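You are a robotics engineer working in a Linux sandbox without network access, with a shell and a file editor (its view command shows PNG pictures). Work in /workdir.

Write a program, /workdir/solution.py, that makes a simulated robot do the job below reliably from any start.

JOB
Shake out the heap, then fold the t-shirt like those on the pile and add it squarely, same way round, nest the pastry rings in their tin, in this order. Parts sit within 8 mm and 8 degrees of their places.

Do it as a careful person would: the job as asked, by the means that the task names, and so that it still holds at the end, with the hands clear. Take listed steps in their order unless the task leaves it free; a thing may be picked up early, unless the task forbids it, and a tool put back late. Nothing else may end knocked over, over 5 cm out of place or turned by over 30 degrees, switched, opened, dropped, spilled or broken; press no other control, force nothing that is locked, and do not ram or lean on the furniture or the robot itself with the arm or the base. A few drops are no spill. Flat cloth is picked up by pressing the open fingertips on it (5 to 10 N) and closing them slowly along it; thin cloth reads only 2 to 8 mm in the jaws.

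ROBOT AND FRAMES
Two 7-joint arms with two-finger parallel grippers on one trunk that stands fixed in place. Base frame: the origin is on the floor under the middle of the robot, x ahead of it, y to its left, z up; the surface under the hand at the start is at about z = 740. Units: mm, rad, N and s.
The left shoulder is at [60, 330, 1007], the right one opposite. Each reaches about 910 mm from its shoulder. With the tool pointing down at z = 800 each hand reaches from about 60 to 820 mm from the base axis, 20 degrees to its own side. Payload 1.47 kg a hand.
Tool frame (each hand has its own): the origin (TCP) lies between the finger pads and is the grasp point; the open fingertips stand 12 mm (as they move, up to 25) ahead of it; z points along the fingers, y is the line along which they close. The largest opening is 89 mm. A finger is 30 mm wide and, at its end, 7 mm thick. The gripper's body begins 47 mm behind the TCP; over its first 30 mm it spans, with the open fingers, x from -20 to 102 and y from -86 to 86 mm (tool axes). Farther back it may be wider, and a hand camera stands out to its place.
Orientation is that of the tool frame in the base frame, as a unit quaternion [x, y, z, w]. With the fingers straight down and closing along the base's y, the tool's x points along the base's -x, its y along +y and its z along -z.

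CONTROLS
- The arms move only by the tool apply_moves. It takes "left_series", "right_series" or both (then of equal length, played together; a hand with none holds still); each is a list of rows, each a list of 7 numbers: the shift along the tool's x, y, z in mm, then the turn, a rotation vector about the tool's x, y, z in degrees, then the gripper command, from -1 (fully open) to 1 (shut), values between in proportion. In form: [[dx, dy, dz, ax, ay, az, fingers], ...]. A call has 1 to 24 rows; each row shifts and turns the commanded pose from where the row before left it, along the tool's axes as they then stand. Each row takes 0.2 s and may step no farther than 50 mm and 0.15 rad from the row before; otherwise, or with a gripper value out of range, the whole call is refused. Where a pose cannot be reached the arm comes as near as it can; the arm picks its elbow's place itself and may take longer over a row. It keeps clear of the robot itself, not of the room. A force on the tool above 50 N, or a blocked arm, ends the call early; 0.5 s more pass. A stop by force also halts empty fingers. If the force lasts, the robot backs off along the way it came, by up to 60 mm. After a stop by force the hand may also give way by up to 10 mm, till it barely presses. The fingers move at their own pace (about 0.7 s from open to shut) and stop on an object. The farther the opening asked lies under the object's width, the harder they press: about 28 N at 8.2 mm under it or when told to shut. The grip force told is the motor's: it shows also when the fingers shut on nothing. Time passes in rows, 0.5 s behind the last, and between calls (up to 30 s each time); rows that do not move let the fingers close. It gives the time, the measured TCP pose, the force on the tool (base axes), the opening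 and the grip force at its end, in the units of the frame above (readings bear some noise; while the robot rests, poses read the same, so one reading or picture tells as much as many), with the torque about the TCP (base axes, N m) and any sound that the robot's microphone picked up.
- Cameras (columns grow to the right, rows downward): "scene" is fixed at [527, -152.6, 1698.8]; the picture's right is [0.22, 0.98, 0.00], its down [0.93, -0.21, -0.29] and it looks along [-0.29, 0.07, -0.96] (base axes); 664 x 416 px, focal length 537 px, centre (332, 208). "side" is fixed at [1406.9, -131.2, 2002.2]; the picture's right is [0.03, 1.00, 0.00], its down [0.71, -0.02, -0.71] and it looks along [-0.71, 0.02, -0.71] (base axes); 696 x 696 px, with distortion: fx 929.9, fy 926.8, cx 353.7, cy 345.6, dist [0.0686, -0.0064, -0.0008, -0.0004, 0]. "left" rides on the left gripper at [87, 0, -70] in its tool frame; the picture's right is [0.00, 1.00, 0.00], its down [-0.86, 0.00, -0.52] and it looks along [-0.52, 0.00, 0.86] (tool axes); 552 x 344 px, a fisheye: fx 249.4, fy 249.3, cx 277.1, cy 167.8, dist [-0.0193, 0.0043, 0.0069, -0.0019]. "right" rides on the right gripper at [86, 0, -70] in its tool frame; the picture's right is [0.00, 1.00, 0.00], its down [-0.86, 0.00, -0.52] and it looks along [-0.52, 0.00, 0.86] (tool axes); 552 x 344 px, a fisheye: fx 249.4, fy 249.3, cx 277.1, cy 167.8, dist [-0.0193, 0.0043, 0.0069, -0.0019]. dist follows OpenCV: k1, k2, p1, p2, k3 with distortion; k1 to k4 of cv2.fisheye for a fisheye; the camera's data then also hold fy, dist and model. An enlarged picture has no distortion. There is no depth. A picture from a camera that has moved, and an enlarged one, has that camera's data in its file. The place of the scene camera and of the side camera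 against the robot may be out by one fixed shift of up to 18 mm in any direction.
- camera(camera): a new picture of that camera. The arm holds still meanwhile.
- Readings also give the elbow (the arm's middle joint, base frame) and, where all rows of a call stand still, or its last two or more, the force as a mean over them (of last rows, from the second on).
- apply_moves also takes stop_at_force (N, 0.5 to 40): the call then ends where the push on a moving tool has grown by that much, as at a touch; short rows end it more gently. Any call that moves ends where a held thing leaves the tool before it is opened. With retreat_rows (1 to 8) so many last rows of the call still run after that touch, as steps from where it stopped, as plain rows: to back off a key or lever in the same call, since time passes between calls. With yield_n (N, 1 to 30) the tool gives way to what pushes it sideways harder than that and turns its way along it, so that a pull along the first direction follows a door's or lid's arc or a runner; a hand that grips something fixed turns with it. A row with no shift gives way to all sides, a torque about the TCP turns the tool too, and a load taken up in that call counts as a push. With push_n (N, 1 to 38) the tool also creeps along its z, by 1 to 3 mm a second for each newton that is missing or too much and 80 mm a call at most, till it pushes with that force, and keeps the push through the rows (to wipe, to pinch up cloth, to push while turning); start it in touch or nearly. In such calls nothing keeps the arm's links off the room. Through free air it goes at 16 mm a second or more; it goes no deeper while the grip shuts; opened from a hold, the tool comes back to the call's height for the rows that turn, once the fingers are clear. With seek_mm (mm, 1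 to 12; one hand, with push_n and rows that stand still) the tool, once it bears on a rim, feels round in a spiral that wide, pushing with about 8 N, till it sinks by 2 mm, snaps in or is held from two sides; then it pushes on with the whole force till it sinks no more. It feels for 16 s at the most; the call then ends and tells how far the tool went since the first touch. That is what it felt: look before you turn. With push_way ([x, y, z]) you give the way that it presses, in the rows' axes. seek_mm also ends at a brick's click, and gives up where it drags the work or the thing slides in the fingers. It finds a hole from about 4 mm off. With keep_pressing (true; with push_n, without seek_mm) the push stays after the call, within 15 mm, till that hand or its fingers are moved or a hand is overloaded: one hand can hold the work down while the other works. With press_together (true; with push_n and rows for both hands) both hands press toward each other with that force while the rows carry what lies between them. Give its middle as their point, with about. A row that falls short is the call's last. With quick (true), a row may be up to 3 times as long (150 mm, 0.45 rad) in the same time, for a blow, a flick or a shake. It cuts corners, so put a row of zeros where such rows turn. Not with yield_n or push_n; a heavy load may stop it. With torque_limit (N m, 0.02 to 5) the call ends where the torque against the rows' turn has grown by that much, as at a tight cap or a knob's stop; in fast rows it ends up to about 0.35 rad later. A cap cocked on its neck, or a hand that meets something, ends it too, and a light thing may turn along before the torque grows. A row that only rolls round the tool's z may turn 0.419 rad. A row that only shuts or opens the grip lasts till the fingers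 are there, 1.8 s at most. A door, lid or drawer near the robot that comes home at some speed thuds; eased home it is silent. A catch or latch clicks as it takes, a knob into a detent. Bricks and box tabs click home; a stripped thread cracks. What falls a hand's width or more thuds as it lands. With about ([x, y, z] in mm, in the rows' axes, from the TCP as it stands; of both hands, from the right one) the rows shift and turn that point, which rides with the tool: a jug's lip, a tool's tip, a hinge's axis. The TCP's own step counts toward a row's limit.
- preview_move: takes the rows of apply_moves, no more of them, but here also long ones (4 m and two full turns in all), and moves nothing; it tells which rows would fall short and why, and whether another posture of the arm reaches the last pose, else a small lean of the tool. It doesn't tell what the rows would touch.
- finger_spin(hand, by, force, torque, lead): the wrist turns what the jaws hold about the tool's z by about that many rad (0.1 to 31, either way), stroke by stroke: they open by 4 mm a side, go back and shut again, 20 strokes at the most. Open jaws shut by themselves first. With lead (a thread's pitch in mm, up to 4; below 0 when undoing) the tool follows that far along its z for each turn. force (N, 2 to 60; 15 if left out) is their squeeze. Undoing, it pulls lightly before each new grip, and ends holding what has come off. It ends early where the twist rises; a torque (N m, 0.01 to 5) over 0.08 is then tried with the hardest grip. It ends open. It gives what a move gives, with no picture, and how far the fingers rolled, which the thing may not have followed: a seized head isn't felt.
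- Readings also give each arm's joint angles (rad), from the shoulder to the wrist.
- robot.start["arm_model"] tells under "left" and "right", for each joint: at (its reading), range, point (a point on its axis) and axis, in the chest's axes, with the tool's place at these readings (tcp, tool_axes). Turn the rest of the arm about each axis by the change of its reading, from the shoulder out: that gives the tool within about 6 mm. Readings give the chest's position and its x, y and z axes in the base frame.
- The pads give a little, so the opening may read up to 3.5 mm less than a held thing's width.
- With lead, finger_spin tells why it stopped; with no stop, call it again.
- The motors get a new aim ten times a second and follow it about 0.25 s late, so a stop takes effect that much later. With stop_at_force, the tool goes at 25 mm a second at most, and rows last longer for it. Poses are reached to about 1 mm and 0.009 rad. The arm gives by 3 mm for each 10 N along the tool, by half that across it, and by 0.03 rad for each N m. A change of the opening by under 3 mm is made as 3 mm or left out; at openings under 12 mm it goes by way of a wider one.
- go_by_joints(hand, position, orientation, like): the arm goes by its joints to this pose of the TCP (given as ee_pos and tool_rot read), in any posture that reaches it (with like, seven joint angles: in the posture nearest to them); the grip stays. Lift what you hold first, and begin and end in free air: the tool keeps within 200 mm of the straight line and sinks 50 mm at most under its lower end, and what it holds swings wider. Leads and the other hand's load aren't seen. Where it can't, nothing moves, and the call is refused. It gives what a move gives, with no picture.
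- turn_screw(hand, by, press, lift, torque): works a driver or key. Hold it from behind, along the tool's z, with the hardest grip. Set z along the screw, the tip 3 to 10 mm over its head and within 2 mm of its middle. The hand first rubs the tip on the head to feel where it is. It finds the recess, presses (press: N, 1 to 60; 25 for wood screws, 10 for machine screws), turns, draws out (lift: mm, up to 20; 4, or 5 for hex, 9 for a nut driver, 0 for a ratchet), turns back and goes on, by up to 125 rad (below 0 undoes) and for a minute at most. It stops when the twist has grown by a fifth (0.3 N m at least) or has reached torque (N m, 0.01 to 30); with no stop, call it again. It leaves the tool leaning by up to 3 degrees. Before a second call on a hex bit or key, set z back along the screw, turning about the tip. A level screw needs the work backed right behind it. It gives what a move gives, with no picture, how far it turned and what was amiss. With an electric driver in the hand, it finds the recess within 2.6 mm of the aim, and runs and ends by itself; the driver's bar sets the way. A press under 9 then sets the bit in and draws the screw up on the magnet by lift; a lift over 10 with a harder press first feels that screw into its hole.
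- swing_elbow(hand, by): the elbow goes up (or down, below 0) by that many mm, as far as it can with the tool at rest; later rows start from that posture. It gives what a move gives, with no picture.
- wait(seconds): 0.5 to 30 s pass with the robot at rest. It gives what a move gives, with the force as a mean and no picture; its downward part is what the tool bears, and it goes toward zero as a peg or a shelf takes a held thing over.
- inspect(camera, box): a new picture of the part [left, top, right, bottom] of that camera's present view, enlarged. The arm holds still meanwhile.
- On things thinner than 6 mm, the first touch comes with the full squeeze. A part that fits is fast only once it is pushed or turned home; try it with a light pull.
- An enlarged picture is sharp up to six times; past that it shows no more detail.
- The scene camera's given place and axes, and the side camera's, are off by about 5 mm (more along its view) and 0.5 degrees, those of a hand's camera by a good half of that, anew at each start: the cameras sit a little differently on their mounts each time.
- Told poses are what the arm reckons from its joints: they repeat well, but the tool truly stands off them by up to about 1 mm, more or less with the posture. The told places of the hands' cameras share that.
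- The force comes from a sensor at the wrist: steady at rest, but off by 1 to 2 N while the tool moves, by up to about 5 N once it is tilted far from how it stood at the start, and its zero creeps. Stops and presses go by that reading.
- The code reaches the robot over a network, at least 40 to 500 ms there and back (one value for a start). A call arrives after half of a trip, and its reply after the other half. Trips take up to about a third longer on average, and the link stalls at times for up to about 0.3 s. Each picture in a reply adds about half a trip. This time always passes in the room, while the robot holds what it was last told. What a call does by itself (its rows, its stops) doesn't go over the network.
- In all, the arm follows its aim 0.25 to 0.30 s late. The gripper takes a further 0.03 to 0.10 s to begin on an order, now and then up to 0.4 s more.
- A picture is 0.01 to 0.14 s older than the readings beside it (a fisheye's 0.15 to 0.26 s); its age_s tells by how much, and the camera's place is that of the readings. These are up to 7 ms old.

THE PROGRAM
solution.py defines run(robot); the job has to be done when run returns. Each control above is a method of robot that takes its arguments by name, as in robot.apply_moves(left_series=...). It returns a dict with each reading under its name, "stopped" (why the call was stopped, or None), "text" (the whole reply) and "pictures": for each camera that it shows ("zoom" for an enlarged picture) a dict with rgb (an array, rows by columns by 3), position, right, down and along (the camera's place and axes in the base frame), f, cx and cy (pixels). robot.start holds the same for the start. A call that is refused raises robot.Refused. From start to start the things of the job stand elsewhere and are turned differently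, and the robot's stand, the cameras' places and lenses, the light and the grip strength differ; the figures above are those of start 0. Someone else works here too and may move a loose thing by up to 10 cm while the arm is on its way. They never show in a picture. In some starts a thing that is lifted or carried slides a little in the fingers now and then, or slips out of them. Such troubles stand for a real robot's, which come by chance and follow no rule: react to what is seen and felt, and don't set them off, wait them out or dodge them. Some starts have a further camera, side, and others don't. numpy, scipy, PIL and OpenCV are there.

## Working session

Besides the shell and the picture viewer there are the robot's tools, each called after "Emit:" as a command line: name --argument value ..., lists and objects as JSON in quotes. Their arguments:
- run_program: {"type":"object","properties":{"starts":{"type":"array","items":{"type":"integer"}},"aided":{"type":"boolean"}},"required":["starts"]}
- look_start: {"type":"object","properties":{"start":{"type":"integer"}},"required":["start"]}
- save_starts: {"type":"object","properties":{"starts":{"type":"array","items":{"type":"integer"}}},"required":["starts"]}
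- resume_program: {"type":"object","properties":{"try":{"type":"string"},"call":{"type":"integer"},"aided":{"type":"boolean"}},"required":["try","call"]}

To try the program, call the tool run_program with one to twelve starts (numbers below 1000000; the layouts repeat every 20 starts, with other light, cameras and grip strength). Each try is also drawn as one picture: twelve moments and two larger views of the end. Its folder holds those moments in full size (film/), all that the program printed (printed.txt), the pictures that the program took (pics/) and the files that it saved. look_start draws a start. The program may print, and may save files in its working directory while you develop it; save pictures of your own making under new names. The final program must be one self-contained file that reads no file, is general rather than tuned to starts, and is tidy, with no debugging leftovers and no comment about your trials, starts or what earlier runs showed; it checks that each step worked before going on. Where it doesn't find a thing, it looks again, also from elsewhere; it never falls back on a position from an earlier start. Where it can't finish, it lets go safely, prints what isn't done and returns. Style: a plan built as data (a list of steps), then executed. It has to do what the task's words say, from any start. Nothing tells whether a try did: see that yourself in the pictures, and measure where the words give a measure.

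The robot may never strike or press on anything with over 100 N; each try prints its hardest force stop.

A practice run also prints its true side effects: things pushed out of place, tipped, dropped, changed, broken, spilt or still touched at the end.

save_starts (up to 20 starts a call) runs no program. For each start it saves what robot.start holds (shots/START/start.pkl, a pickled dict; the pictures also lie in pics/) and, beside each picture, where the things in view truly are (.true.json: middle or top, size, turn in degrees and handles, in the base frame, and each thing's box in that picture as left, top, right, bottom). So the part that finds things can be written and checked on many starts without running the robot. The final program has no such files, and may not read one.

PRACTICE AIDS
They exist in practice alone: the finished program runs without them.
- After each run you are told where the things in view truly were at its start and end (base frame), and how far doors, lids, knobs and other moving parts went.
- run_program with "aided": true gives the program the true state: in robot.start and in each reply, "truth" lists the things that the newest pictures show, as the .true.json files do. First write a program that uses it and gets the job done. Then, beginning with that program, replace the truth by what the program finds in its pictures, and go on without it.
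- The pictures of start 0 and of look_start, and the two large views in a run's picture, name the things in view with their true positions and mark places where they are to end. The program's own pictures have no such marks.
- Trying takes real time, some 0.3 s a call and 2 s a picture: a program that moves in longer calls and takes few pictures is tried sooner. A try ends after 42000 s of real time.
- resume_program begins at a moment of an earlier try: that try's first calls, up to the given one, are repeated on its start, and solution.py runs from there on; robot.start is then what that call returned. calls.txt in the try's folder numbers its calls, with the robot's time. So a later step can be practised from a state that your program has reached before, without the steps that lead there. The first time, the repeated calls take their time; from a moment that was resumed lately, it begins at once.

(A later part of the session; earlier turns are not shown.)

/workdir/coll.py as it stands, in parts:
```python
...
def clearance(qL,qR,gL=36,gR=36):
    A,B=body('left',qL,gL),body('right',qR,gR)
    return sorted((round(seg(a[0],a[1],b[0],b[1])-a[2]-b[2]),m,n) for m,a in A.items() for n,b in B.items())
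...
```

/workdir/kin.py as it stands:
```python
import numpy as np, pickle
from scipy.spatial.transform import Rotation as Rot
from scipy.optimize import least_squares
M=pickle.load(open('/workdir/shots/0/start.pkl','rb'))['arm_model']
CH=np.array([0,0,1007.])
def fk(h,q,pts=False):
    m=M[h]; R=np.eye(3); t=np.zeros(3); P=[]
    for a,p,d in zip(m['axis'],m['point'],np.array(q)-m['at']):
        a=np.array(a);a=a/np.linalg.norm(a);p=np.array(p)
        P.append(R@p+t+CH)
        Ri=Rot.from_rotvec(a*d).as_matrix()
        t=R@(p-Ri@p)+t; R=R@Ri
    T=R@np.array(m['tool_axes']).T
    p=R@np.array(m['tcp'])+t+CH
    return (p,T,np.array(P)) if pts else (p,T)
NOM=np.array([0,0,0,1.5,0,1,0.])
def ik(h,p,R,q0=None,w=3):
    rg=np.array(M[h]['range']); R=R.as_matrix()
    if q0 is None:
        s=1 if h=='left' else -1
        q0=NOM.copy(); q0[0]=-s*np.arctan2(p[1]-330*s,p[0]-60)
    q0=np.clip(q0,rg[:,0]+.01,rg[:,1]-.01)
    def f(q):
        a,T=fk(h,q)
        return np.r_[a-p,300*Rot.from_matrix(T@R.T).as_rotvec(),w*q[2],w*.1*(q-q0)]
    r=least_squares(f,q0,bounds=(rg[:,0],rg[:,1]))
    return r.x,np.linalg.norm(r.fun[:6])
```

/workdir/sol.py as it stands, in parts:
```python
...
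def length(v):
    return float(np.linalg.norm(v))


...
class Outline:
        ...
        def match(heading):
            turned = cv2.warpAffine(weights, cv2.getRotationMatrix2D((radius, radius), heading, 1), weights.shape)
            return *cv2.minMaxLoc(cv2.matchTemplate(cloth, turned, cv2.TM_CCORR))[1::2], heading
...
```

Emit:
run_program --starts '[45,46,47,48,49,50,51]' --aided true

```text
start 45: the program ran to its end; ended at 71 s after 25 calls; force stops 1, the hardest at 56 N; side effects: none; picture: runs/016_start45/film.png
truly, at the start (base frame, mm): pink t-shirt middle [494.0, -325.0, 775.0], its own corners (two of the hem, then the upper outer ends) [[428.0, -321.0, 741.0], [486.0, -320.0, 741.0], [528.0, -420.0, 741.0], [439.0, -247.0, 746.0]], the middle of its top edge [580.0, -326.0, 750.0], 19% lying open; ring tin middle [405.0, -54.0, 751.0], turned -101.0 degrees; largest pastry ring middle [394.0, 68.0, 756.0], turned -108.0 degrees; large pastry ring middle [323.0, -22.0, 756.0], turned -95.0 degrees; medium pastry ring middle [315.0, 64.0, 756.0], turned -54.0 degrees; small pastry ring middle [408.0, 137.0, 756.0], turned -104.0 degrees; smallest pastry ring middle [284.0, 160.0, 756.0], turned -97.0 degrees; folded pink t-shirt middle [611.0, -72.0, 771.0], turned -78.0 degrees; folded pink t-shirt middle [610.0, -63.0, 750.0], turned -81.0 degrees; espresso cup middle [353.0, -638.0, 764.0], turned 90.0 degrees; checked napkin middle [838.0, -331.0, 766.0], its own corners [[832.0, -343.0, 741.0], [761.0, -419.0, 746.0], [949.0, -332.0, 744.0], [888.0, -226.0, 740.0]], 19% lying open; white truffle middle [283.0, -615.0, 753.0], turned -90.0 degrees
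truly, at the end (base frame, mm): pink t-shirt middle [723.0, -388.0, 776.0], its own corners (two of the hem, then the upper outer ends) [[680.0, -440.0, 741.0], [703.0, -394.0, 763.0], [833.0, -381.0, 795.0], [697.0, -409.0, 742.0]], the middle of its top edge [764.0, -402.0, 761.0], 18% lying open; ring tin middle [405.0, -54.0, 751.0], turned -101.0 degrees; largest pastry ring middle [394.0, 68.0, 756.0], turned -108.0 degrees; large pastry ring middle [323.0, -22.0, 756.0], turned -95.0 degrees; medium pastry ring middle [315.0, 64.0, 756.0], turned -54.0 degrees; small pastry ring middle [408.0, 137.0, 756.0], turned -104.0 degrees; smallest pastry ring middle [284.0, 160.0, 756.0], turned -97.0 degrees; folded pink t-shirt middle [611.0, -72.0, 771.0], turned -78.0 degrees; folded pink t-shirt middle [610.0, -63.0, 750.0], turned -81.0 degrees; checked napkin middle [837.0, -334.0, 758.0], its own corners [[830.0, -341.0, 740.0], [749.0, -437.0, 741.0], [949.0, -332.0, 744.0], [888.0, -226.0, 741.0]], 21% lying open
add it to the pile: stopped in row 18 (right hand): the force on the tool passed its limit at 56 N (the readings are from after the stop) (hand on the other arm); the commanded pose is now the measured one
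undone 1

start 46: the program ran to its end; ended at 82 s after 29 calls; force stops 0; side effects: none; picture: runs/016_start46/film.png
truly, at the start (base frame, mm): pink t-shirt middle [494.0, -325.0, 775.0], its own corners (two of the hem, then the upper outer ends) [[428.0, -321.0, 741.0], [486.0, -320.0, 741.0], [528.0, -420.0, 741.0], [439.0, -247.0, 746.0]], the middle of its top edge [580.0, -326.0, 750.0], 19% lying open; ring tin middle [467.0, -33.0, 751.0], turned -69.0 degrees; largest pastry ring middle [388.0, 84.0, 756.0], turned -94.0 degrees; large pastry ring middle [323.0, -40.0, 756.0], turned -82.0 degrees; medium pastry ring middle [298.0, 51.0, 756.0], turned -85.0 degrees; small pastry ring middle [457.0, 87.0, 756.0], turned -118.0 degrees; smallest pastry ring middle [432.0, 165.0, 756.0], turned -107.0 degrees; folded pink t-shirt middle [670.0, -4.0, 771.0], turned -99.0 degrees; folded pink t-shirt middle [668.0, -6.0, 750.0], turned -101.0 degrees
truly, at the end (base frame, mm): pink t-shirt middle [727.0, -389.0, 777.0], its own corners (two of the hem, then the upper outer ends) [[671.0, -429.0, 741.0], [705.0, -388.0, 770.0], [850.0, -398.0, 771.0], [699.0, -404.0, 741.0]], the middle of its top edge [766.0, -407.0, 760.0], 19% lying open; ring tin middle [467.0, -33.0, 751.0], turned -69.0 degrees; largest pastry ring middle [388.0, 84.0, 756.0], turned -94.0 degrees; large pastry ring middle [323.0, -40.0, 756.0], turned -82.0 degrees; medium pastry ring middle [298.0, 51.0, 756.0], turned -85.0 degrees; small pastry ring middle [457.0, 87.0, 756.0], turned -118.0 degrees; smallest pastry ring middle [432.0, 165.0, 756.0], turned -107.0 degrees; folded pink t-shirt middle [670.0, -4.0, 771.0], turned -99.0 degrees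; folded pink t-shirt middle [668.0, -6.0, 750.0], turned -101.0 degrees; espresso cup middle [353.0, -638.0, 764.0], turned 90.0 degrees; white truffle middle [283.0, -615.0, 753.0], turned -90.0 degrees; mini tartlet middle [283.0, -688.0, 751.0], turned -90.0 degrees; mini canele middle [355.0, -725.0, 756.0], turned -90.0 degrees; pistachio cake middle [283.0, -765.0, 749.0], turned -90.0 degrees; mousse glass middle [355.0, -800.0, 763.0], turned -90.0 degrees
undone 0

start 47: the program ran to its end; ended at 77 s after 30 calls; force stops 0; side effects: none; picture: runs/016_start47/film.png
truly, at the start (base frame, mm): pink t-shirt middle [494.0, -325.0, 775.0], its own corners (two of the hem, then the upper outer ends) [[428.0, -321.0, 741.0], [486.0, -320.0, 741.0], [528.0, -420.0, 741.0], [439.0, -247.0, 746.0]], the middle of its top edge [580.0, -326.0, 750.0], 19% lying open; ring tin middle [380.0, -33.0, 751.0], turned -98.0 degrees; largest pastry ring middle [390.0, 78.0, 756.0], turned -76.0 degrees; large pastry ring middle [297.0, -23.0, 756.0], turned -88.0 degrees; medium pastry ring middle [302.0, 57.0, 756.0], turned -101.0 degrees; small pastry ring middle [359.0, 168.0, 756.0], turned -87.0 degrees; smallest pastry ring middle [251.0, 137.0, 756.0], turned -101.0 degrees; folded pink t-shirt middle [608.0, -20.0, 771.0], turned -114.0 degrees; folded pink t-shirt middle [606.0, -11.0, 750.0], turned -116.0 degrees
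truly, at the end (base frame, mm): pink t-shirt middle [727.0, -389.0, 778.0], its own corners (two of the hem, then the upper outer ends) [[677.0, -436.0, 741.0], [711.0, -395.0, 748.0], [835.0, -370.0, 795.0], [703.0, -404.0, 743.0]], the middle of its top edge [757.0, -397.0, 761.0], 19% lying open; ring tin middle [380.0, -33.0, 751.0], turned -98.0 degrees; largest pastry ring middle [390.0, 78.0, 756.0], turned -76.0 degrees; large pastry ring middle [297.0, -23.0, 756.0], turned -88.0 degrees; medium pastry ring middle [302.0, 57.0, 756.0], turned -101.0 degrees; small pastry ring middle [359.0, 168.0, 756.0], turned -87.0 degrees; smallest pastry ring middle [251.0, 137.0, 756.0], turned -101.0 degrees; folded pink t-shirt middle [604.0, -18.0, 771.0], turned -115.0 degrees; folded pink t-shirt middle [602.0, -9.0, 750.0], turned -118.0 degrees; espresso cup middle [353.0, -638.0, 764.0], turned 90.0 degrees; white truffle middle [283.0, -615.0, 753.0], turned -90.0 degrees; mini tartlet middle [283.0, -688.0, 751.0], turned -90.0 degrees; mini canele middle [355.0, -725.0, 756.0], turned -90.0 degrees; pistachio cake middle [283.0, -765.0, 749.0], turned -90.0 degrees; mousse glass middle [355.0, -800.0, 763.0], turned -90.0 degrees
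undone 0

start 48: the program ran to its end; ended at 77 s after 29 calls; force stops 0; side effects: none; picture: runs/016_start48/film.png
truly, at the start (base frame, mm): pink t-shirt middle [494.0, -325.0, 775.0], its own corners (two of the hem, then the upper outer ends) [[428.0, -321.0, 741.0], [486.0, -320.0, 741.0], [528.0, -420.0, 741.0], [439.0, -247.0, 746.0]], the middle of its top edge [580.0, -326.0, 750.0], 19% lying open; ring tin middle [377.0, -17.0, 751.0], turned -83.0 degrees; largest pastry ring middle [374.0, 82.0, 756.0], turned -91.0 degrees; large pastry ring middle [289.0, -41.0, 756.0], turned -75.0 degrees; medium pastry ring middle [280.0, 30.0, 756.0], turned -88.0 degrees; small pastry ring middle [433.0, 150.0, 756.0], turned -99.0 degrees; smallest pastry ring middle [345.0, 170.0, 756.0], turned -83.0 degrees; folded pink t-shirt middle [589.0, -19.0, 771.0], turned -96.0 degrees; folded pink t-shirt middle [587.0, -21.0, 750.0], turned -99.0 degrees
truly, at the end (base frame, mm): pink t-shirt middle [726.0, -394.0, 779.0], its own corners (two of the hem, then the upper outer ends) [[686.0, -432.0, 741.0], [708.0, -384.0, 760.0], [809.0, -441.0, 748.0], [705.0, -396.0, 745.0]], the middle of its top edge [778.0, -381.0, 772.0], 16% lying open; ring tin middle [377.0, -17.0, 751.0], turned -83.0 degrees; largest pastry ring middle [374.0, 82.0, 756.0], turned -91.0 degrees; large pastry ring middle [289.0, -41.0, 756.0], turned -75.0 degrees; medium pastry ring middle [280.0, 30.0, 756.0], turned -88.0 degrees; small pastry ring middle [433.0, 150.0, 756.0], turned -99.0 degrees; smallest pastry ring middle [345.0, 170.0, 756.0], turned -83.0 degrees; folded pink t-shirt middle [589.0, -18.0, 771.0], turned -96.0 degrees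; folded pink t-shirt middle [587.0, -20.0, 750.0], turned -98.0 degrees; espresso cup middle [353.0, -638.0, 764.0], turned 90.0 degrees; white truffle middle [283.0, -615.0, 753.0], turned -90.0 degrees; mini tartlet middle [283.0, -688.0, 751.0], turned -90.0 degrees; mini canele middle [355.0, -725.0, 756.0], turned -90.0 degrees; pistachio cake middle [283.0, -765.0, 749.0], turned -90.0 degrees; mousse glass middle [355.0, -800.0, 763.0], turned -90.0 degrees
undone 0

start 49: the program ran to its end; ended at 85 s after 30 calls; force stops 0; side effects: none; picture: runs/016_start49/film.png
truly, at the start (base frame, mm): pink t-shirt middle [494.0, -325.0, 775.0], its own corners (two of the hem, then the upper outer ends) [[428.0, -321.0, 741.0], [486.0, -320.0, 741.0], [528.0, -420.0, 741.0], [439.0, -247.0, 746.0]], the middle of its top edge [580.0, -326.0, 750.0], 19% lying open; ring tin middle [406.0, -55.0, 751.0], turned -115.0 degrees; largest pastry ring middle [486.0, 119.0, 756.0], turned -67.0 degrees; large pastry ring middle [310.0, -75.0, 756.0], turned -91.0 degrees; medium pastry ring middle [307.0, 16.0, 756.0], turned -82.0 degrees; small pastry ring middle [382.0, 51.0, 756.0], turned -100.0 degrees; smallest pastry ring middle [303.0, 138.0, 756.0], turned -63.0 degrees; folded pink t-shirt middle [675.0, -4.0, 771.0], turned -92.0 degrees; folded pink t-shirt middle [674.0, -3.0, 750.0], turned -94.0 degrees; espresso cup middle [353.0, -638.0, 764.0], turned 90.0 degrees; white truffle middle [283.0, -615.0, 753.0], turned -90.0 degrees; mini canele middle [355.0, -725.0, 756.0], turned -90.0 degrees; mini tartlet middle [283.0, -688.0, 751.0], turned -90.0 degrees
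truly, at the end (base frame, mm): pink t-shirt middle [728.0, -392.0, 778.0], its own corners (two of the hem, then the upper outer ends) [[682.0, -430.0, 742.0], [714.0, -397.0, 752.0], [855.0, -407.0, 762.0], [697.0, -413.0, 744.0]], the middle of its top edge [765.0, -404.0, 769.0], 18% lying open; ring tin middle [406.0, -55.0, 751.0], turned -115.0 degrees; largest pastry ring middle [486.0, 119.0, 756.0], turned -67.0 degrees; large pastry ring middle [310.0, -75.0, 756.0], turned -91.0 degrees; medium pastry ring middle [307.0, 16.0, 756.0], turned -82.0 degrees; small pastry ring middle [382.0, 51.0, 756.0], turned -100.0 degrees; smallest pastry ring middle [303.0, 138.0, 756.0], turned -63.0 degrees; folded pink t-shirt middle [675.0, -4.0, 771.0], turned -92.0 degrees; folded pink t-shirt middle [674.0, -3.0, 750.0], turned -94.0 degrees; espresso cup middle [353.0, -638.0, 764.0], turned 90.0 degrees; white truffle middle [283.0, -615.0, 753.0], turned -90.0 degrees; mini tartlet middle [283.0, -688.0, 751.0], turned -90.0 degrees; mini canele middle [355.0, -725.0, 756.0], turned -90.0 degrees; pistachio cake middle [283.0, -765.0, 749.0], turned -90.0 degrees; mousse glass middle [355.0, -800.0, 763.0], turned -90.0 degrees
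undone 0

start 50: the program ran to its end; ended at 87 s after 29 calls; force stops 0; side effects: none; picture: runs/016_start50/film.png
truly, at the start (base frame, mm): pink t-shirt middle [494.0, -325.0, 775.0], its own corners (two of the hem, then the upper outer ends) [[428.0, -321.0, 741.0], [486.0, -320.0, 741.0], [528.0, -420.0, 741.0], [439.0, -247.0, 746.0]], the middle of its top edge [580.0, -326.0, 750.0], 19% lying open; ring tin middle [393.0, -26.0, 751.0], turned -69.0 degrees; largest pastry ring middle [399.0, 65.0, 756.0], turned -93.0 degrees; large pastry ring middle [286.0, -22.0, 756.0], turned -81.0 degrees; medium pastry ring middle [294.0, 86.0, 756.0], turned -95.0 degrees; small pastry ring middle [390.0, 162.0, 756.0], turned -97.0 degrees; smallest pastry ring middle [301.0, 144.0, 756.0], turned -118.0 degrees; folded pink t-shirt middle [627.0, 59.0, 771.0], turned -90.0 degrees; folded pink t-shirt middle [625.0, 62.0, 750.0], turned -92.0 degrees; espresso cup middle [353.0, -638.0, 764.0], turned 90.0 degrees; white truffle middle [283.0, -615.0, 753.0], turned -90.0 degrees
truly, at the end (base frame, mm): pink t-shirt middle [728.0, -387.0, 776.0], its own corners (two of the hem, then the upper outer ends) [[681.0, -438.0, 741.0], [707.0, -387.0, 770.0], [855.0, -392.0, 763.0], [703.0, -410.0, 744.0]], the middle of its top edge [772.0, -401.0, 760.0], 19% lying open; ring tin middle [393.0, -26.0, 751.0], turned -69.0 degrees; largest pastry ring middle [399.0, 65.0, 756.0], turned -93.0 degrees; large pastry ring middle [286.0, -22.0, 756.0], turned -81.0 degrees; medium pastry ring middle [294.0, 86.0, 756.0], turned -95.0 degrees; small pastry ring middle [390.0, 162.0, 756.0], turned -97.0 degrees; smallest pastry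 ring middle [301.0, 144.0, 756.0], turned -118.0 degrees; folded pink t-shirt middle [627.0, 59.0, 771.0], turned -90.0 degrees; folded pink t-shirt middle [625.0, 62.0, 750.0], turned -92.0 degrees; espresso cup middle [353.0, -638.0, 764.0], turned 90.0 degrees; white truffle middle [283.0, -615.0, 753.0], turned -90.0 degrees; mini tartlet middle [283.0, -688.0, 751.0], turned -90.0 degrees; mini canele middle [355.0, -725.0, 756.0], turned -90.0 degrees; pistachio cake middle [283.0, -765.0, 749.0], turned -90.0 degrees; mousse glass middle [355.0, -800.0, 763.0], turned -90.0 degrees
undone 0

start 51: the program ran to its end; ended at 78 s after 29 calls; force stops 0; side effects: none; picture: runs/016_start51/film.png
truly, at the start (base frame, mm): pink t-shirt middle [494.0, -325.0, 775.0], its own corners (two of the hem, then the upper outer ends) [[428.0, -321.0, 741.0], [486.0, -320.0, 741.0], [528.0, -420.0, 741.0], [439.0, -247.0, 746.0]], the middle of its top edge [580.0, -326.0, 750.0], 19% lying open; ring tin middle [427.0, -69.0, 751.0], turned -86.0 degrees; largest pastry ring middle [394.0, 66.0, 756.0], turned -117.0 degrees; large pastry ring middle [343.0, -31.0, 756.0], turned -80.0 degrees; medium pastry ring middle [307.0, 86.0, 756.0], turned -80.0 degrees; small pastry ring middle [468.0, 90.0, 756.0], turned -95.0 degrees; smallest pastry ring middle [304.0, 140.0, 756.0], turned -83.0 degrees; folded pink t-shirt middle [644.0, -44.0, 771.0], turned -89.0 degrees; espresso cup middle [353.0, -638.0, 764.0], turned 90.0 degrees; white truffle middle [283.0, -615.0, 753.0], turned -90.0 degrees; folded pink t-shirt middle [643.0, -41.0, 750.0], turned -91.0 degrees
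truly, at the end (base frame, mm): pink t-shirt middle [725.0, -387.0, 777.0], its own corners (two of the hem, then the upper outer ends) [[676.0, -435.0, 741.0], [707.0, -391.0, 774.0], [848.0, -412.0, 765.0], [696.0, -406.0, 742.0]], the middle of its top edge [767.0, -411.0, 759.0], 19% lying open; ring tin middle [427.0, -69.0, 751.0], turned -86.0 degrees; largest pastry ring middle [394.0, 66.0, 756.0], turned -117.0 degrees; large pastry ring middle [343.0, -31.0, 756.0], turned -80.0 degrees; medium pastry ring middle [307.0, 86.0, 756.0], turned -80.0 degrees; small pastry ring middle [468.0, 90.0, 756.0], turned -95.0 degrees; smallest pastry ring middle [304.0, 140.0, 756.0], turned -83.0 degrees; folded pink t-shirt middle [644.0, -44.0, 771.0], turned -89.0 degrees; folded pink t-shirt middle [643.0, -41.0, 750.0], turned -91.0 degrees; espresso cup middle [353.0, -638.0, 764.0], turned 90.0 degrees; white truffle middle [283.0, -615.0, 753.0], turned -90.0 degrees; mini tartlet middle [283.0, -688.0, 751.0], turned -90.0 degrees; mini canele middle [355.0, -725.0, 756.0], turned -90.0 degrees; pistachio cake middle [283.0, -765.0, 749.0], turned -90.0 degrees; mousse glass middle [355.0, -800.0, 763.0], turned -90.0 degrees
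undone 0
```

```bash
cd /workdir; for s in 45 47; do echo == $s; sed -n '/STEP fold_in_half/,$p' runs/016_start$s/log.txt | grep -vE "truth|KEEP" | cut -c1-210; done; for s in 46 48 49 50 51; do echo == $s;  sed -n '/STEP add_to/,$p' runs/016_start$s/log.txt | grep -E "^#|  left|  right|text" | tail -14 | head -9| cut -c1-150; done
```

```text
== 45
STEP fold_in_half call 12 t 36.8
#13 apply_moves 7s t=39.4 {'quick': True} 
     left 3 [237.6, -80.4, 924.1] F [-0.3, 0.1, 0.0] open 34.7 q [1.0, -0.1, 0.2, 2.3, 0.1, 0.8, 1.1]
     right 3 [384.7, -253.9, 924.9] F [-0.1, -0.3, -0.1] open 35.6 q [0.0, -0.2, 0.2, 2.4, -0.0, 1.2, 0.2]
#14 apply_moves 4s t=41.0 {'quick': True} 
     left 4 [238.5, -169.5, 780.4] F [0.4, -0.2, 0.2] open 34.7 q [1.1, 0.4, 0.1, 2.1, -0.1, 0.5, 1.3]
     right 4 [383.9, -162.9, 779.7] F [-0.2, -0.5, -0.3] open 35.6 q [0.1, 0.2, 0.3, 2.4, -0.1, 0.8, 0.5]
#15 apply_moves 12s t=44.7 {'push_n': 8} 
     left 15 [240.2, -171.4, 764.5] F [-0.4, 3.9, 6.2] open 0.0 q [1.1, 0.5, 0.1, 2.1, -0.1, 0.5, 1.3]
     right 15 [383.0, -163.4, 767.9] F [-3.0, 1.1, 9.5] open 0.0 q [0.1, 0.2, 0.3, 2.4, -0.1, 0.8, 0.5]
#16 apply_moves 20s t=50.0 {} 
     left 19 [247.5, -313.2, 780.4] F [0.4, 0.5, 0.2] open 0.0 q [1.1, 0.7, 0.2, 1.9, 0.1, 0.1, 1.1]
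     right 19 [393.4, -326.7, 779.5] F [0.0, -0.1, -0.1] open 0.0 q [-0.1, 0.2, -0.1, 2.5, 0.5, 0.9, -0.6]
#17 apply_moves 14s t=53.8 {'quick': True} 
     left 13 [330.0, 20.5, 1049.4] F [0.0, -0.3, -0.1] open 31.9 q [0.7, -0.2, 0.1, 2.0, 0.0, 1.3, -0.1]
     right 13 [291.3, -279.7, 1072.8] F [-0.1, 0.2, 0.1] open 88.7 q [-0.1, -1.2, 0.2, 2.7, 0.2, 1.3, 0.0]
#18 inspect 2s t=53.8 {'camera': 'right', 'box': [147, 3, 407, 263]} 
  folded Frame(origin=array([ 308.9382388 , -158.06793878]), heading=np.float64(-86.84187338905402)) pile Frame(origin=array([604.28070068, -70.9936676 ]), heading=11.592175483703613) span 0.0
STEP add_to_pile call 18 t 53.8
#19 apply_moves 7s t=56.1 {'quick': True} 
     left 2 [560.3, -38.9, 1061.9] F [0.8, 0.1, -0.7] open 88.7 q [0.6, 0.2, 0.1, 1.7, -0.0, 0.9, 0.0]
#20 inspect 2s t=56.1 {'camera': 'left', 'box': [147, 3, 407, 263]} 
#21 apply_moves 7s t=58.2 {'quick': True} 
     left 2 [332.4, 20.5, 1049.7] F [-0.3, 0.3, -0.3] open 88.7 q [0.6, -0.2, 0.2, 2.0, 0.0, 1.3, -0.1]
#22 apply_moves 7s t=60.3 {'quick': True} 
     left 3 [236.3, -84.9, 924.3] F [0.3, 0.2, -0.2] open 42.5 q [0.7, -0.2, 0.5, 2.4, 0.3, 0.7, 1.0]
     right 3 [385.4, -258.7, 923.0] F [-0.4, 0.1, 0.2] open 41.5 q [-0.3, -0.2, 0.6, 2.4, -0.1, 1.2, 0.2]
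#23 apply_moves 5s t=61.8 {'quick': True} 
     left 4 [242.1, -167.5, 781.7] F [-2.3, 15.9, 1.2] open 42.5 q [0.9, 0.4, 0.3, 2.3, -0.2, 0.3, 1.4]
     right 4 [385.9, -174.9, 781.2] F [2.1, -16.0, -0.6] open 41.5 q [-0.2, 0.3, 0.7, 2.4, -0.3, 0.9, 0.7]
#24 apply_moves 17s t=66.2 {'push_n': 8} 
     left 18 [239.9, -168.3, 768.5] F [-5.1, 29.8, -0.3] open 0.0 q [0.9, 0.4, 0.3, 2.2, -0.2, 0.2, 1.4]
     right 18 [385.1, -176.3, 767.6] F [0.0, -27.2, 15.1] open 0.0 q [-0.2, 0.3, 0.7, 2.4, -0.4, 0.9, 0.7]
#25 apply_moves 25s t=70.5 {} STOP stopped in row 18 (right hand): the force on the tool passed its limit at 56 N (the readings are from after the stop) (hand on the other arm); the commanded pose is now the me
     left 24 [460.5, -128.4, 1044.7] F [2.0, 2.0, -2.5] open 0.0 q [0.5, 0.5, 0.5, 1.2, -0.3, 1.5, -0.1]
     right 24 [554.9, -203.3, 1051.9] F [1.4, 0.1, -0.1] open 0.0 q [-0.4, 0.1, 0.5, 1.7, 0.3, 1.3, 1.0]
     text: left joints allow a turn about the tool's z of: [3.142, -3.316] | right joints allow a turn about the tool's z of: [1.92, -4.014] | stops so far: 1, the hardest at 56 N | stopped in row 18 (right han
  STOPPED stopped in row 18 (right hand): the force on the tool passed its limit at 56 N (the readings are from after the stop) (hand on the other arm); the commanded pose is now the measured one
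  folded Frame(origin=array([ 308.9382388 , -158.06793878]), heading=np.float64(-86.84187338905402)) pile Frame(origin=array([605.19622803, -72.02206421]), heading=12.011479377746582) span 0.0
== 47
STEP fold_in_half call 12 t 31.9
#13 apply_moves 8s t=34.2 {'quick': True} 
     left 3 [229.5, -68.7, 923.5] F [0.2, 0.3, -0.3] open 35.1 q [0.9, -0.1, 0.2, 2.3, 0.1, 0.8, 1.2]
     right 3 [376.3, -228.6, 924.0] F [-0.2, -0.4, -0.1] open 36.0 q [-0.0, -0.2, 0.3, 2.4, 0.0, 1.2, 0.2]
#14 apply_moves 7s t=36.5 {'quick': True} 
     left 4 [230.7, -159.0, 780.9] F [-0.3, 0.4, -0.5] open 35.1 q [1.0, 0.4, 0.2, 2.2, -0.1, 0.5, 1.5]
     right 4 [375.7, -139.9, 780.3] F [0.0, -0.5, -0.4] open 36.0 q [0.1, 0.2, 0.4, 2.4, -0.1, 0.8, 0.5]
#15 apply_moves 13s t=40.2 {'push_n': 8} 
     left 15 [230.3, -160.5, 764.3] F [-2.0, 4.0, 7.7] open 0.0 q [1.0, 0.4, 0.2, 2.1, -0.1, 0.5, 1.5]
     right 15 [373.2, -140.7, 767.7] F [-2.4, 0.3, 8.5] open 0.0 q [0.1, 0.2, 0.4, 2.4, -0.2, 0.8, 0.5]
#16 apply_moves 19s t=44.8 {} 
     left 19 [250.9, -300.0, 780.3] F [-0.6, 1.6, -2.0] open 0.0 q [1.1, 0.7, 0.2, 1.9, 0.0, 0.0, 1.3]
     right 19 [399.3, -301.8, 779.6] F [0.8, -0.6, 0.6] open 0.0 q [-0.2, 0.2, 0.1, 2.4, 0.4, 0.9, -0.6]
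#17 apply_moves 14s t=49.2 {'quick': True} 
     left 13 [330.4, 20.5, 1049.0] F [0.2, -0.1, 0.1] open 32.1 q [0.6, -0.2, 0.2, 2.0, 0.0, 1.3, -0.2]
     right 13 [291.2, -262.0, 1072.3] F [-0.7, 0.4, 0.6] open 88.8 q [-0.1, -1.3, 0.3, 2.7, 0.3, 1.3, 0.0]
#18 inspect 2s t=49.2 {'camera': 'right', 'box': [147, 3, 407, 263]} 
  folded Frame(origin=array([ 299.01672824, -140.749918  ]), heading=np.float64(-81.91643379692194)) pile Frame(origin=array([605.34338379, -15.41014099]), heading=-23.498565673828153) span 0.0
STEP add_to_pile call 18 t 49.2
#19 apply_moves 3s t=50.4 {'quick': True} 
     left 2 [559.0, 12.7, 1064.7] F [-0.3, -0.6, -0.5] open 88.3 q [0.5, 0.1, 0.1, 1.8, -0.0, 0.9, 0.0]
#20 inspect 2s t=50.4 {'camera': 'left', 'box': [147, 3, 407, 263]} 
#21 apply_moves 4s t=51.8 {'quick': True} 
     left 2 [330.7, 20.0, 1047.7] F [-0.1, -0.3, 0.1] open 88.3 q [0.6, -0.2, 0.2, 2.1, 0.0, 1.3, -0.1]
#22 apply_moves 5s t=53.2 {'quick': True} 
     left 3 [229.4, -72.2, 922.8] F [-0.1, 0.7, -1.0] open 42.4 q [0.6, -0.2, 0.5, 2.5, 0.3, 0.7, 1.1]
     right 3 [376.8, -233.9, 922.8] F [-0.4, -0.4, -0.5] open 41.6 q [-0.4, -0.3, 0.7, 2.4, -0.0, 1.2, 0.2]
#23 apply_moves 5s t=54.7 {'quick': True} 
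     left 4 [230.0, -165.1, 784.5] F [-0.3, 0.5, -0.7] open 42.4 q [0.8, 0.4, 0.4, 2.2, -0.3, 0.3, 1.6]
     right 4 [376.2, -143.4, 782.8] F [-0.4, 0.1, -0.5] open 41.6 q [-0.2, 0.3, 0.8, 2.3, -0.4, 1.0, 0.8]
#24 apply_moves 15s t=59.0 {'push_n': 8} 
     left 18 [232.6, -168.1, 764.5] F [-2.7, 5.4, 8.4] open 0.0 q [0.8, 0.5, 0.4, 2.2, -0.3, 0.3, 1.6]
     right 18 [373.8, -149.5, 767.5] F [-4.2, -0.3, 11.5] open 0.0 q [-0.2, 0.3, 0.8, 2.4, -0.5, 0.9, 0.8]
#25 apply_moves 21s t=64.7 {} 
     left 24 [573.3, -53.9, 1036.9] F [0.2, 0.3, -0.2] open 0.0 q [0.4, 0.6, 0.5, 1.1, -0.3, 1.5, -0.9]
     right 24 [544.4, -197.4, 1036.1] F [-0.2, 0.3, 0.6] open 0.0 q [-0.7, -0.2, 0.9, 2.1, 0.4, 0.9, 1.7]
#26 apply_moves 8s t=66.5 {} 
     left 6 [756.7, -7.7, 1043.3] F [-0.3, -0.2, -1.0] open 0.0 q [0.3, 0.9, 0.5, 0.8, -0.4, 1.1, -1.4]
     right 6 [701.9, -143.0, 1039.3] F [-0.5, 0.7, 0.8] open 0.0 q [-0.4, 0.5, 1.0, 1.5, -0.7, 1.0, 2.6]
#27 apply_moves 16s t=70.2 {} 
     left 13 [539.8, 81.9, 809.8] F [-0.1, 0.2, -2.7] open 0.0 q [1.1, 0.5, -0.8, 2.3, -1.2, -0.4, -0.3]
     right 13 [486.5, -51.6, 809.3] F [-1.5, 1.1, 0.7] open 0.0 q [1.8, 0.6, -1.1, 2.5, -0.2, -0.0, 3.1]
#28 apply_moves 24s t=75.2 {'quick': True} 
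     left 17 [566.2, 5.3, 1061.9] F [-0.4, 0.1, -1.8] open 88.8 q [0.1, 0.1, 0.6, 1.7, -0.1, 0.9, 0.1]
     right 17 [333.1, -539.2, 1120.4] F [-0.3, -0.1, -0.2] open 36.0 q [2.4, 0.4, -3.1, 2.0, 0.0, 1.6, -0.7]
#29 go_by_joints 6s t=76.7 {'hand': 'left'} 
     left 0 [566.1, 5.6, 1062.9] F [-0.2, 0.4, -1.7] open 88.8 q [0.6, 0.1, 0.0, 1.8, -0.0, 0.9, 0.0]
#30 inspect 2s t=76.7 {'camera': 'left', 'box': [147, 3, 407, 263]} 
  folded Frame(origin=array([ 299.01672824, -140.749918  ]), heading=np.float64(-81.91643379692194)) pile Frame(origin=array([612.52935791, -22.95683289]), heading=-22.890548706054688) span 0.0
== 46
     right 18 [406.6, -164.0, 767.0] F [-3.5, 0.1, 9.6] open 0.0 q [-0.2, 0.4, 0.7, 2.3, -0.5, 0.9, 0.8]
#25 apply_moves 23s t=69.3 {} 
     left 24 [607.6, -29.4, 1038.8] F [0.3, 0.0, 0.2] open 0.0 q [0.3, 0.7, 0.5, 1.0, -0.3, 1.5, -0.8]
     right 24 [611.9, -176.8, 1038.9] F [0.2, -0.1, 0.0] open 0.0 q [-0.3, 0.1, 0.6, 1.8, 0.1, 0.9, 1.7]
#26 apply_moves 12s t=72.3 {} 
     left 7 [807.9, 44.1, 1042.9] F [-0.2, 0.1, 0.4] open 0.0 q [0.2, 0.9, 0.4, 0.7, -0.5, 1.0, -1.2]
     right 7 [786.2, -101.3, 1041.0] F [0.0, 0.0, 0.4] open 0.0 q [0.1, 0.8, 0.5, 0.9, -0.4, 1.1, 2.2]
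#27 apply_moves 16s t=76.5 {} 
     left 13 [575.8, 76.7, 811.9] F [0.1, 0.2, 0.1] open 0.0 q [0.4, 0.4, -0.0, 2.1, -1.5, 0.1, 0.1]
== 48
     right 18 [411.0, -178.6, 765.5] F [-2.5, -1.1, 9.1] open 0.0 q [-0.2, 0.4, 0.6, 2.3, -0.4, 0.9, 0.8]
#25 apply_moves 24s t=64.8 {} 
     left 24 [561.1, -36.3, 1040.5] F [0.4, -0.2, 0.0] open 0.0 q [0.3, 0.5, 0.5, 1.2, -0.3, 1.4, -0.7]
     right 24 [569.3, -182.6, 1038.0] F [-0.2, -0.1, 0.2] open 0.0 q [-0.4, -0.0, 0.6, 2.0, 0.2, 0.9, 1.6]
#26 apply_moves 10s t=67.4 {} 
     left 6 [727.0, 37.1, 1040.8] F [0.2, -0.1, -0.3] open 0.0 q [0.2, 0.7, 0.4, 1.0, -0.4, 1.1, -1.1]
     right 6 [713.0, -109.4, 1040.8] F [-0.2, -0.1, 0.3] open 0.0 q [-0.2, 0.5, 0.6, 1.4, -0.3, 0.9, 2.2]
#27 apply_moves 20s t=72.1 {} 
     left 13 [495.6, 61.0, 810.1] F [0.3, 0.3, -0.3] open 0.0 q [0.5, 0.3, 0.1, 2.3, -1.6, 0.2, 0.4]
== 49
     left 24 [601.8, -21.8, 1039.1] F [-0.5, 0.0, 0.4] open 0.0 q [0.2, 0.7, 0.7, 1.0, -0.5, 1.6, -0.6]
     right 24 [621.3, -164.9, 1037.0] F [-0.3, 0.3, 0.6] open 0.0 q [-0.2, 0.2, 0.5, 1.7, 0.1, 1.0, 1.6]
#26 apply_moves 9s t=74.5 {} 
     left 8 [801.6, 61.9, 1039.8] F [-0.5, 0.1, 0.2] open 0.0 q [0.1, 0.9, 0.6, 0.8, -0.7, 1.1, -1.0]
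     right 8 [799.0, -82.4, 1038.8] F [-0.4, 0.1, 0.1] open 0.0 q [0.1, 0.9, 0.4, 0.8, -0.3, 1.0, 2.0]
#27 apply_moves 13s t=77.9 {} 
     left 13 [570.2, 67.7, 810.4] F [-0.5, 0.3, 0.0] open 0.0 q [0.1, 0.4, 0.4, 2.1, -1.5, 0.4, 0.2]
     right 13 [566.0, -77.9, 811.1] F [-0.5, 0.0, 0.7] open 0.0 q [1.0, 0.5, -0.6, 2.3, -0.5, -0.3, 2.6]
#28 apply_moves 16s t=82.6 {'quick': True} 
== 50
     right 18 [388.8, -172.5, 767.2] F [-3.2, -1.0, 10.0] open 0.0 q [-0.2, 0.3, 0.7, 2.3, -0.4, 0.9, 0.8]
#25 apply_moves 25s t=74.9 {} 
     left 24 [566.2, 20.2, 1038.7] F [0.1, -0.1, -0.3] open 0.0 q [0.2, 0.4, 0.5, 1.4, -0.2, 1.4, -0.7]
     right 24 [588.2, -123.3, 1039.2] F [0.5, -0.2, 0.1] open 0.0 q [-0.3, 0.1, 0.6, 1.8, 0.1, 1.0, 1.7]
#26 apply_moves 12s t=78.1 {} 
     left 7 [752.1, 135.9, 1041.3] F [0.0, -0.1, 0.1] open 0.0 q [0.1, 0.6, 0.4, 1.1, -0.4, 1.1, -1.1]
     right 7 [752.3, -11.9, 1039.7] F [0.8, -0.9, -0.2] open 0.0 q [0.2, 0.8, 0.5, 0.9, -0.4, 1.1, 2.1]
#27 apply_moves 15s t=82.3 {} 
     left 13 [518.7, 134.4, 811.8] F [0.1, -0.1, 0.1] open 0.0 q [0.2, 0.2, 0.1, 2.4, -1.7, 0.2, 0.4]
== 51
     right 18 [365.6, -165.3, 767.4] F [-3.3, -0.4, 9.7] open 0.0 q [-0.2, 0.3, 0.7, 2.4, -0.4, 0.9, 0.8]
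#25 apply_moves 20s t=66.6 {} 
     left 24 [565.7, -40.7, 1037.7] F [0.2, 0.4, 0.1] open 0.0 q [0.4, 0.6, 0.5, 1.1, -0.3, 1.5, -0.6]
     right 24 [592.4, -182.8, 1037.9] F [-0.4, -0.7, 0.5] open 0.0 q [-0.4, 0.1, 0.6, 1.9, 0.2, 1.0, 1.5]
#26 apply_moves 10s t=69.4 {} 
     left 7 [766.3, 30.1, 1040.4] F [0.0, -0.2, 0.3] open 0.0 q [0.3, 0.8, 0.4, 0.8, -0.5, 1.1, -0.9]
     right 7 [772.1, -115.6, 1039.9] F [-0.7, -1.0, 1.0] open 0.0 q [-0.0, 0.7, 0.5, 1.0, -0.3, 1.0, 1.9]
#27 apply_moves 15s t=73.4 {} 
     left 13 [534.3, 21.2, 811.3] F [-0.1, 0.1, 0.2] open 0.0 q [0.5, 0.4, 0.1, 2.1, -1.3, 0.4, 0.3]
```

View /workdir/runs/016_start45/film.png

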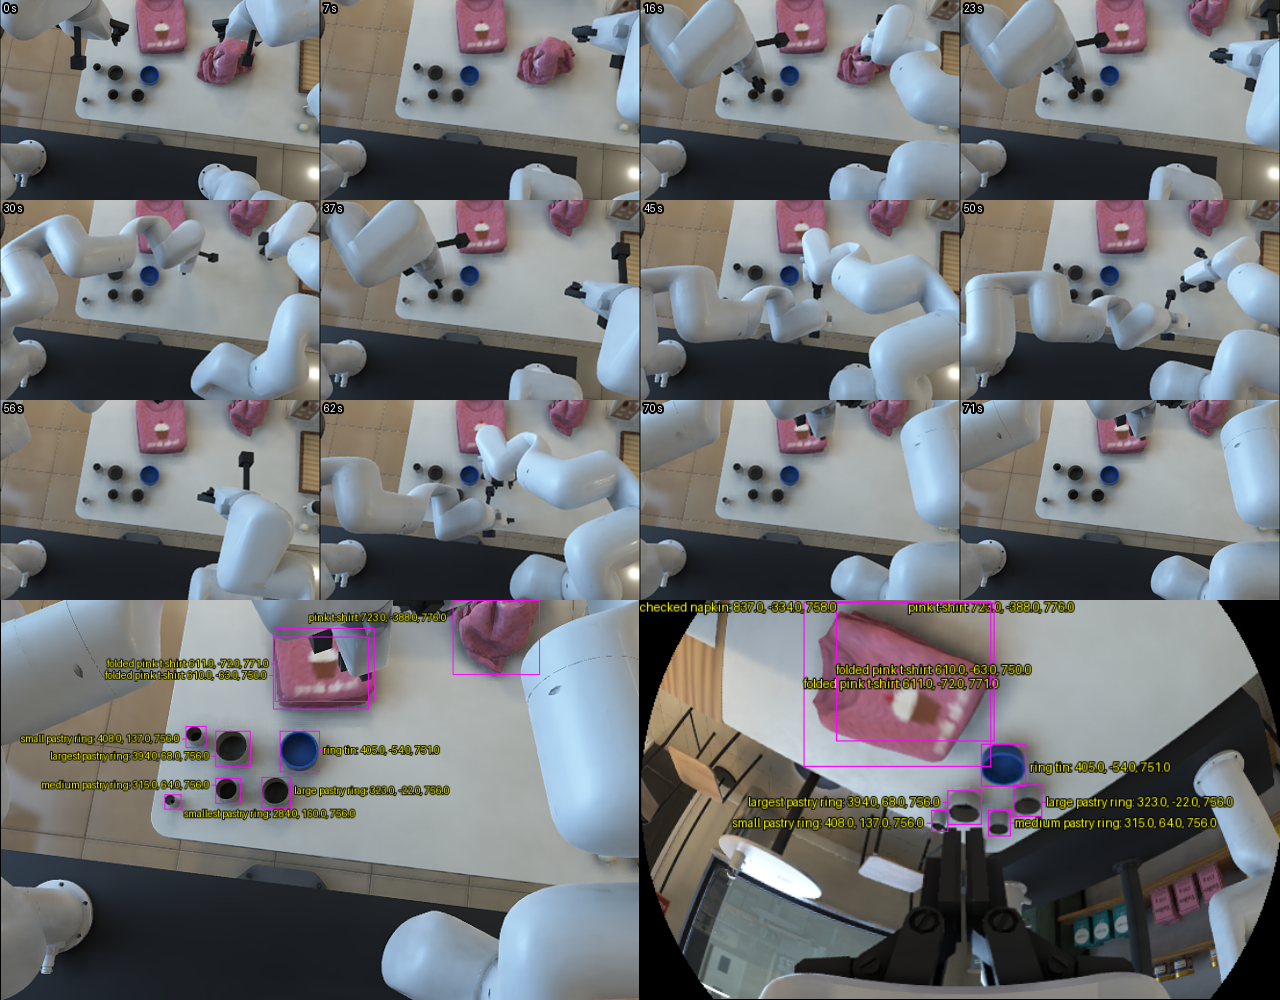

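```bash
cd /workdir; ls runs/016_start45; head -c 600 runs/016_start45/calls.txt; cat > /tmp/c1.py <<'E'
import numpy as np, re, glob, sol
from sol import *
from kin import fk, M
from coll import clearance
from scipy.optimize import least_squares
def refine(h,q,p):
    return least_squares(lambda x:np.r_[fk(h,x)[0]-p,30*(x-q)],q).x
for r in sorted(glob.glob('runs/016_start*')):
    L=open(r+'/log.txt').read().split('\n'); print(r)
    for i,l in enumerate(L[:-2]):
        m=re.match(r'#(\d+) apply',l)
        if m and int(m[1]) in (10,14,23,25,26,27) and 'left' in L[i+1] and 'right' in L[i+2]:
            Q=[];F=[]
            for h,x in zip(HANDS,L[i+1:i+3]):
                p,f,q=[np.array(eval(a)) for a in re.findall(r'\[.*?\]',x)]; Q.append(refine(h,q,p)); F.append(round(length(f)))
            c=clearance(*Q)
            if c[0][0]<36: print('  ',m[1],F,c[:2],'J3',Q[0][2].round(1),Q[1][2].round(1))
E
python3 /tmp/c1.py; python3 rv.py /tmp/a.png 1 10 016_start45:0; ls runs/016_start45/film
```

```text
calls.txt
film
film.png
keep.pkl
log.txt
pics
printed.txt
solution.py
1 3.9 s go_by_joints
2 7.4 s go_by_joints
3 8.3 s apply_moves
4 8.5 s inspect
5 16.2 s apply_moves
6 22.7 s apply_moves
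7 24.1 s apply_moves
8 26.2 s apply_moves
9 29.5 s apply_moves
10 32.1 s apply_moves
11 36.8 s apply_moves
12 36.9 s inspect
13 39.4 s apply_moves
14 41.0 s apply_moves
15 44.7 s apply_moves
16 50.0 s apply_moves
17 53.8 s apply_moves
18 53.9 s inspect
19 56.1 s apply_moves
20 56.2 s inspect
21 58.2 s apply_moves
22 60.3 s apply_moves
23 61.8 s apply_moves
24 66.2 s apply_moves
25 70.5 s apply_moves
runs/016_start45
   14 [0, 1] [(24, 'wrist', 'fore'), (32, 'flange', 'fore')] J3 0.1 0.3
   23 [16, 16] [(35, 'cam', 'body'), (38, 'cam', 'flange')] J3 0.3 0.7
   25 [4, 1] [(12, 'cam', 'links'), (15, 'cam', 'body')] J3 0.5 0.5
runs/016_start46
   14 [0, 0] [(16, 'wrist', 'fore'), (24, 'flange', 'fore')] J3 0.2 0.3
   26 [0, 0] [(34, 'cam', 'body'), (38, 'cam', 'flange')] J3 0.4 0.5
   27 [0, 0] [(31, 'cam', 'body'), (35, 'cam', 'links')] J3 -0.0 -0.8
runs/016_start47
   14 [1, 1] [(18, 'wrist', 'fore'), (26, 'flange', 'fore')] J3 0.2 0.4
   26 [1, 1] [(31, 'cam', 'body'), (34, 'cam', 'flange')] J3 0.5 1.0
   27 [3, 2] [(29, 'cam', 'body'), (33, 'cam', 'links')] J3 -0.8 -1.1
runs/016_start48
   14 [0, 1] [(22, 'wrist', 'fore'), (30, 'flange', 'fore')] J3 0.2 0.3
   23 [1, 1] [(35, 'cam', 'body'), (38, 'cam', 'links')] J3 0.3 0.7
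   25 [0, 0] [(31, 'cam', 'body'), (35, 'cam', 'flange')] J3 0.5 0.6
   27 [1, 1] [(31, 'cam', 'body'), (34, 'cam', 'links')] J3 0.1 -1.2
runs/016_start49
   14 [1, 0] [(20, 'wrist', 'fore'), (28, 'flange', 'fore')] J3 0.3 0.3
   25 [1, 1] [(31, 'cam', 'body'), (33, 'cam', 'links')] J3 0.7 0.5
   27 [1, 1] [(33, 'cam', 'body'), (34, 'cam', 'links')] J3 0.4 -0.6
runs/016_start50
   14 [0, 1] [(18, 'wrist', 'fore'), (26, 'flange', 'fore')] J3 0.2 0.3
   23 [0, 1] [(34, 'cam', 'body'), (36, 'cam', 'links')] J3 0.4 0.7
   25 [0, 1] [(35, 'cam', 'body'), (37, 'cam', 'links')] J3 0.5 0.6
   26 [0, 1] [(34, 'cam', 'body'), (36, 'cam', 'links')] J3 0.4 0.5
   27 [0, 2] [(33, 'cam', 'body'), (37, 'cam', 'flange')] J3 0.1 -0.9
runs/016_start51
   14 [0, 0] [(21, 'wrist', 'fore'), (29, 'flange', 'fore')] J3 0.2 0.5
   23 [0, 1] [(29, 'cam', 'body'), (33, 'cam', 'flange')] J3 0.4 0.8
   25 [0, 1] [(33, 'cam', 'body'), (34, 'cam', 'links')] J3 0.5 0.6
   26 [0, 2] [(33, 'cam', 'body'), (36, 'cam', 'flange')] J3 0.4 0.5
   27 [0, 2] [(33, 'cam', 'body'), (36, 'cam', 'links')] J3 0.1 -0.4
00_0s.png
01_7s.png
02_16s.png
03_23s.png
04_30s.png
05_37s.png
06_45s.png
07_50s.png
08_56s.png
09_62s.png
10_70s.png
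11_71s.png
```

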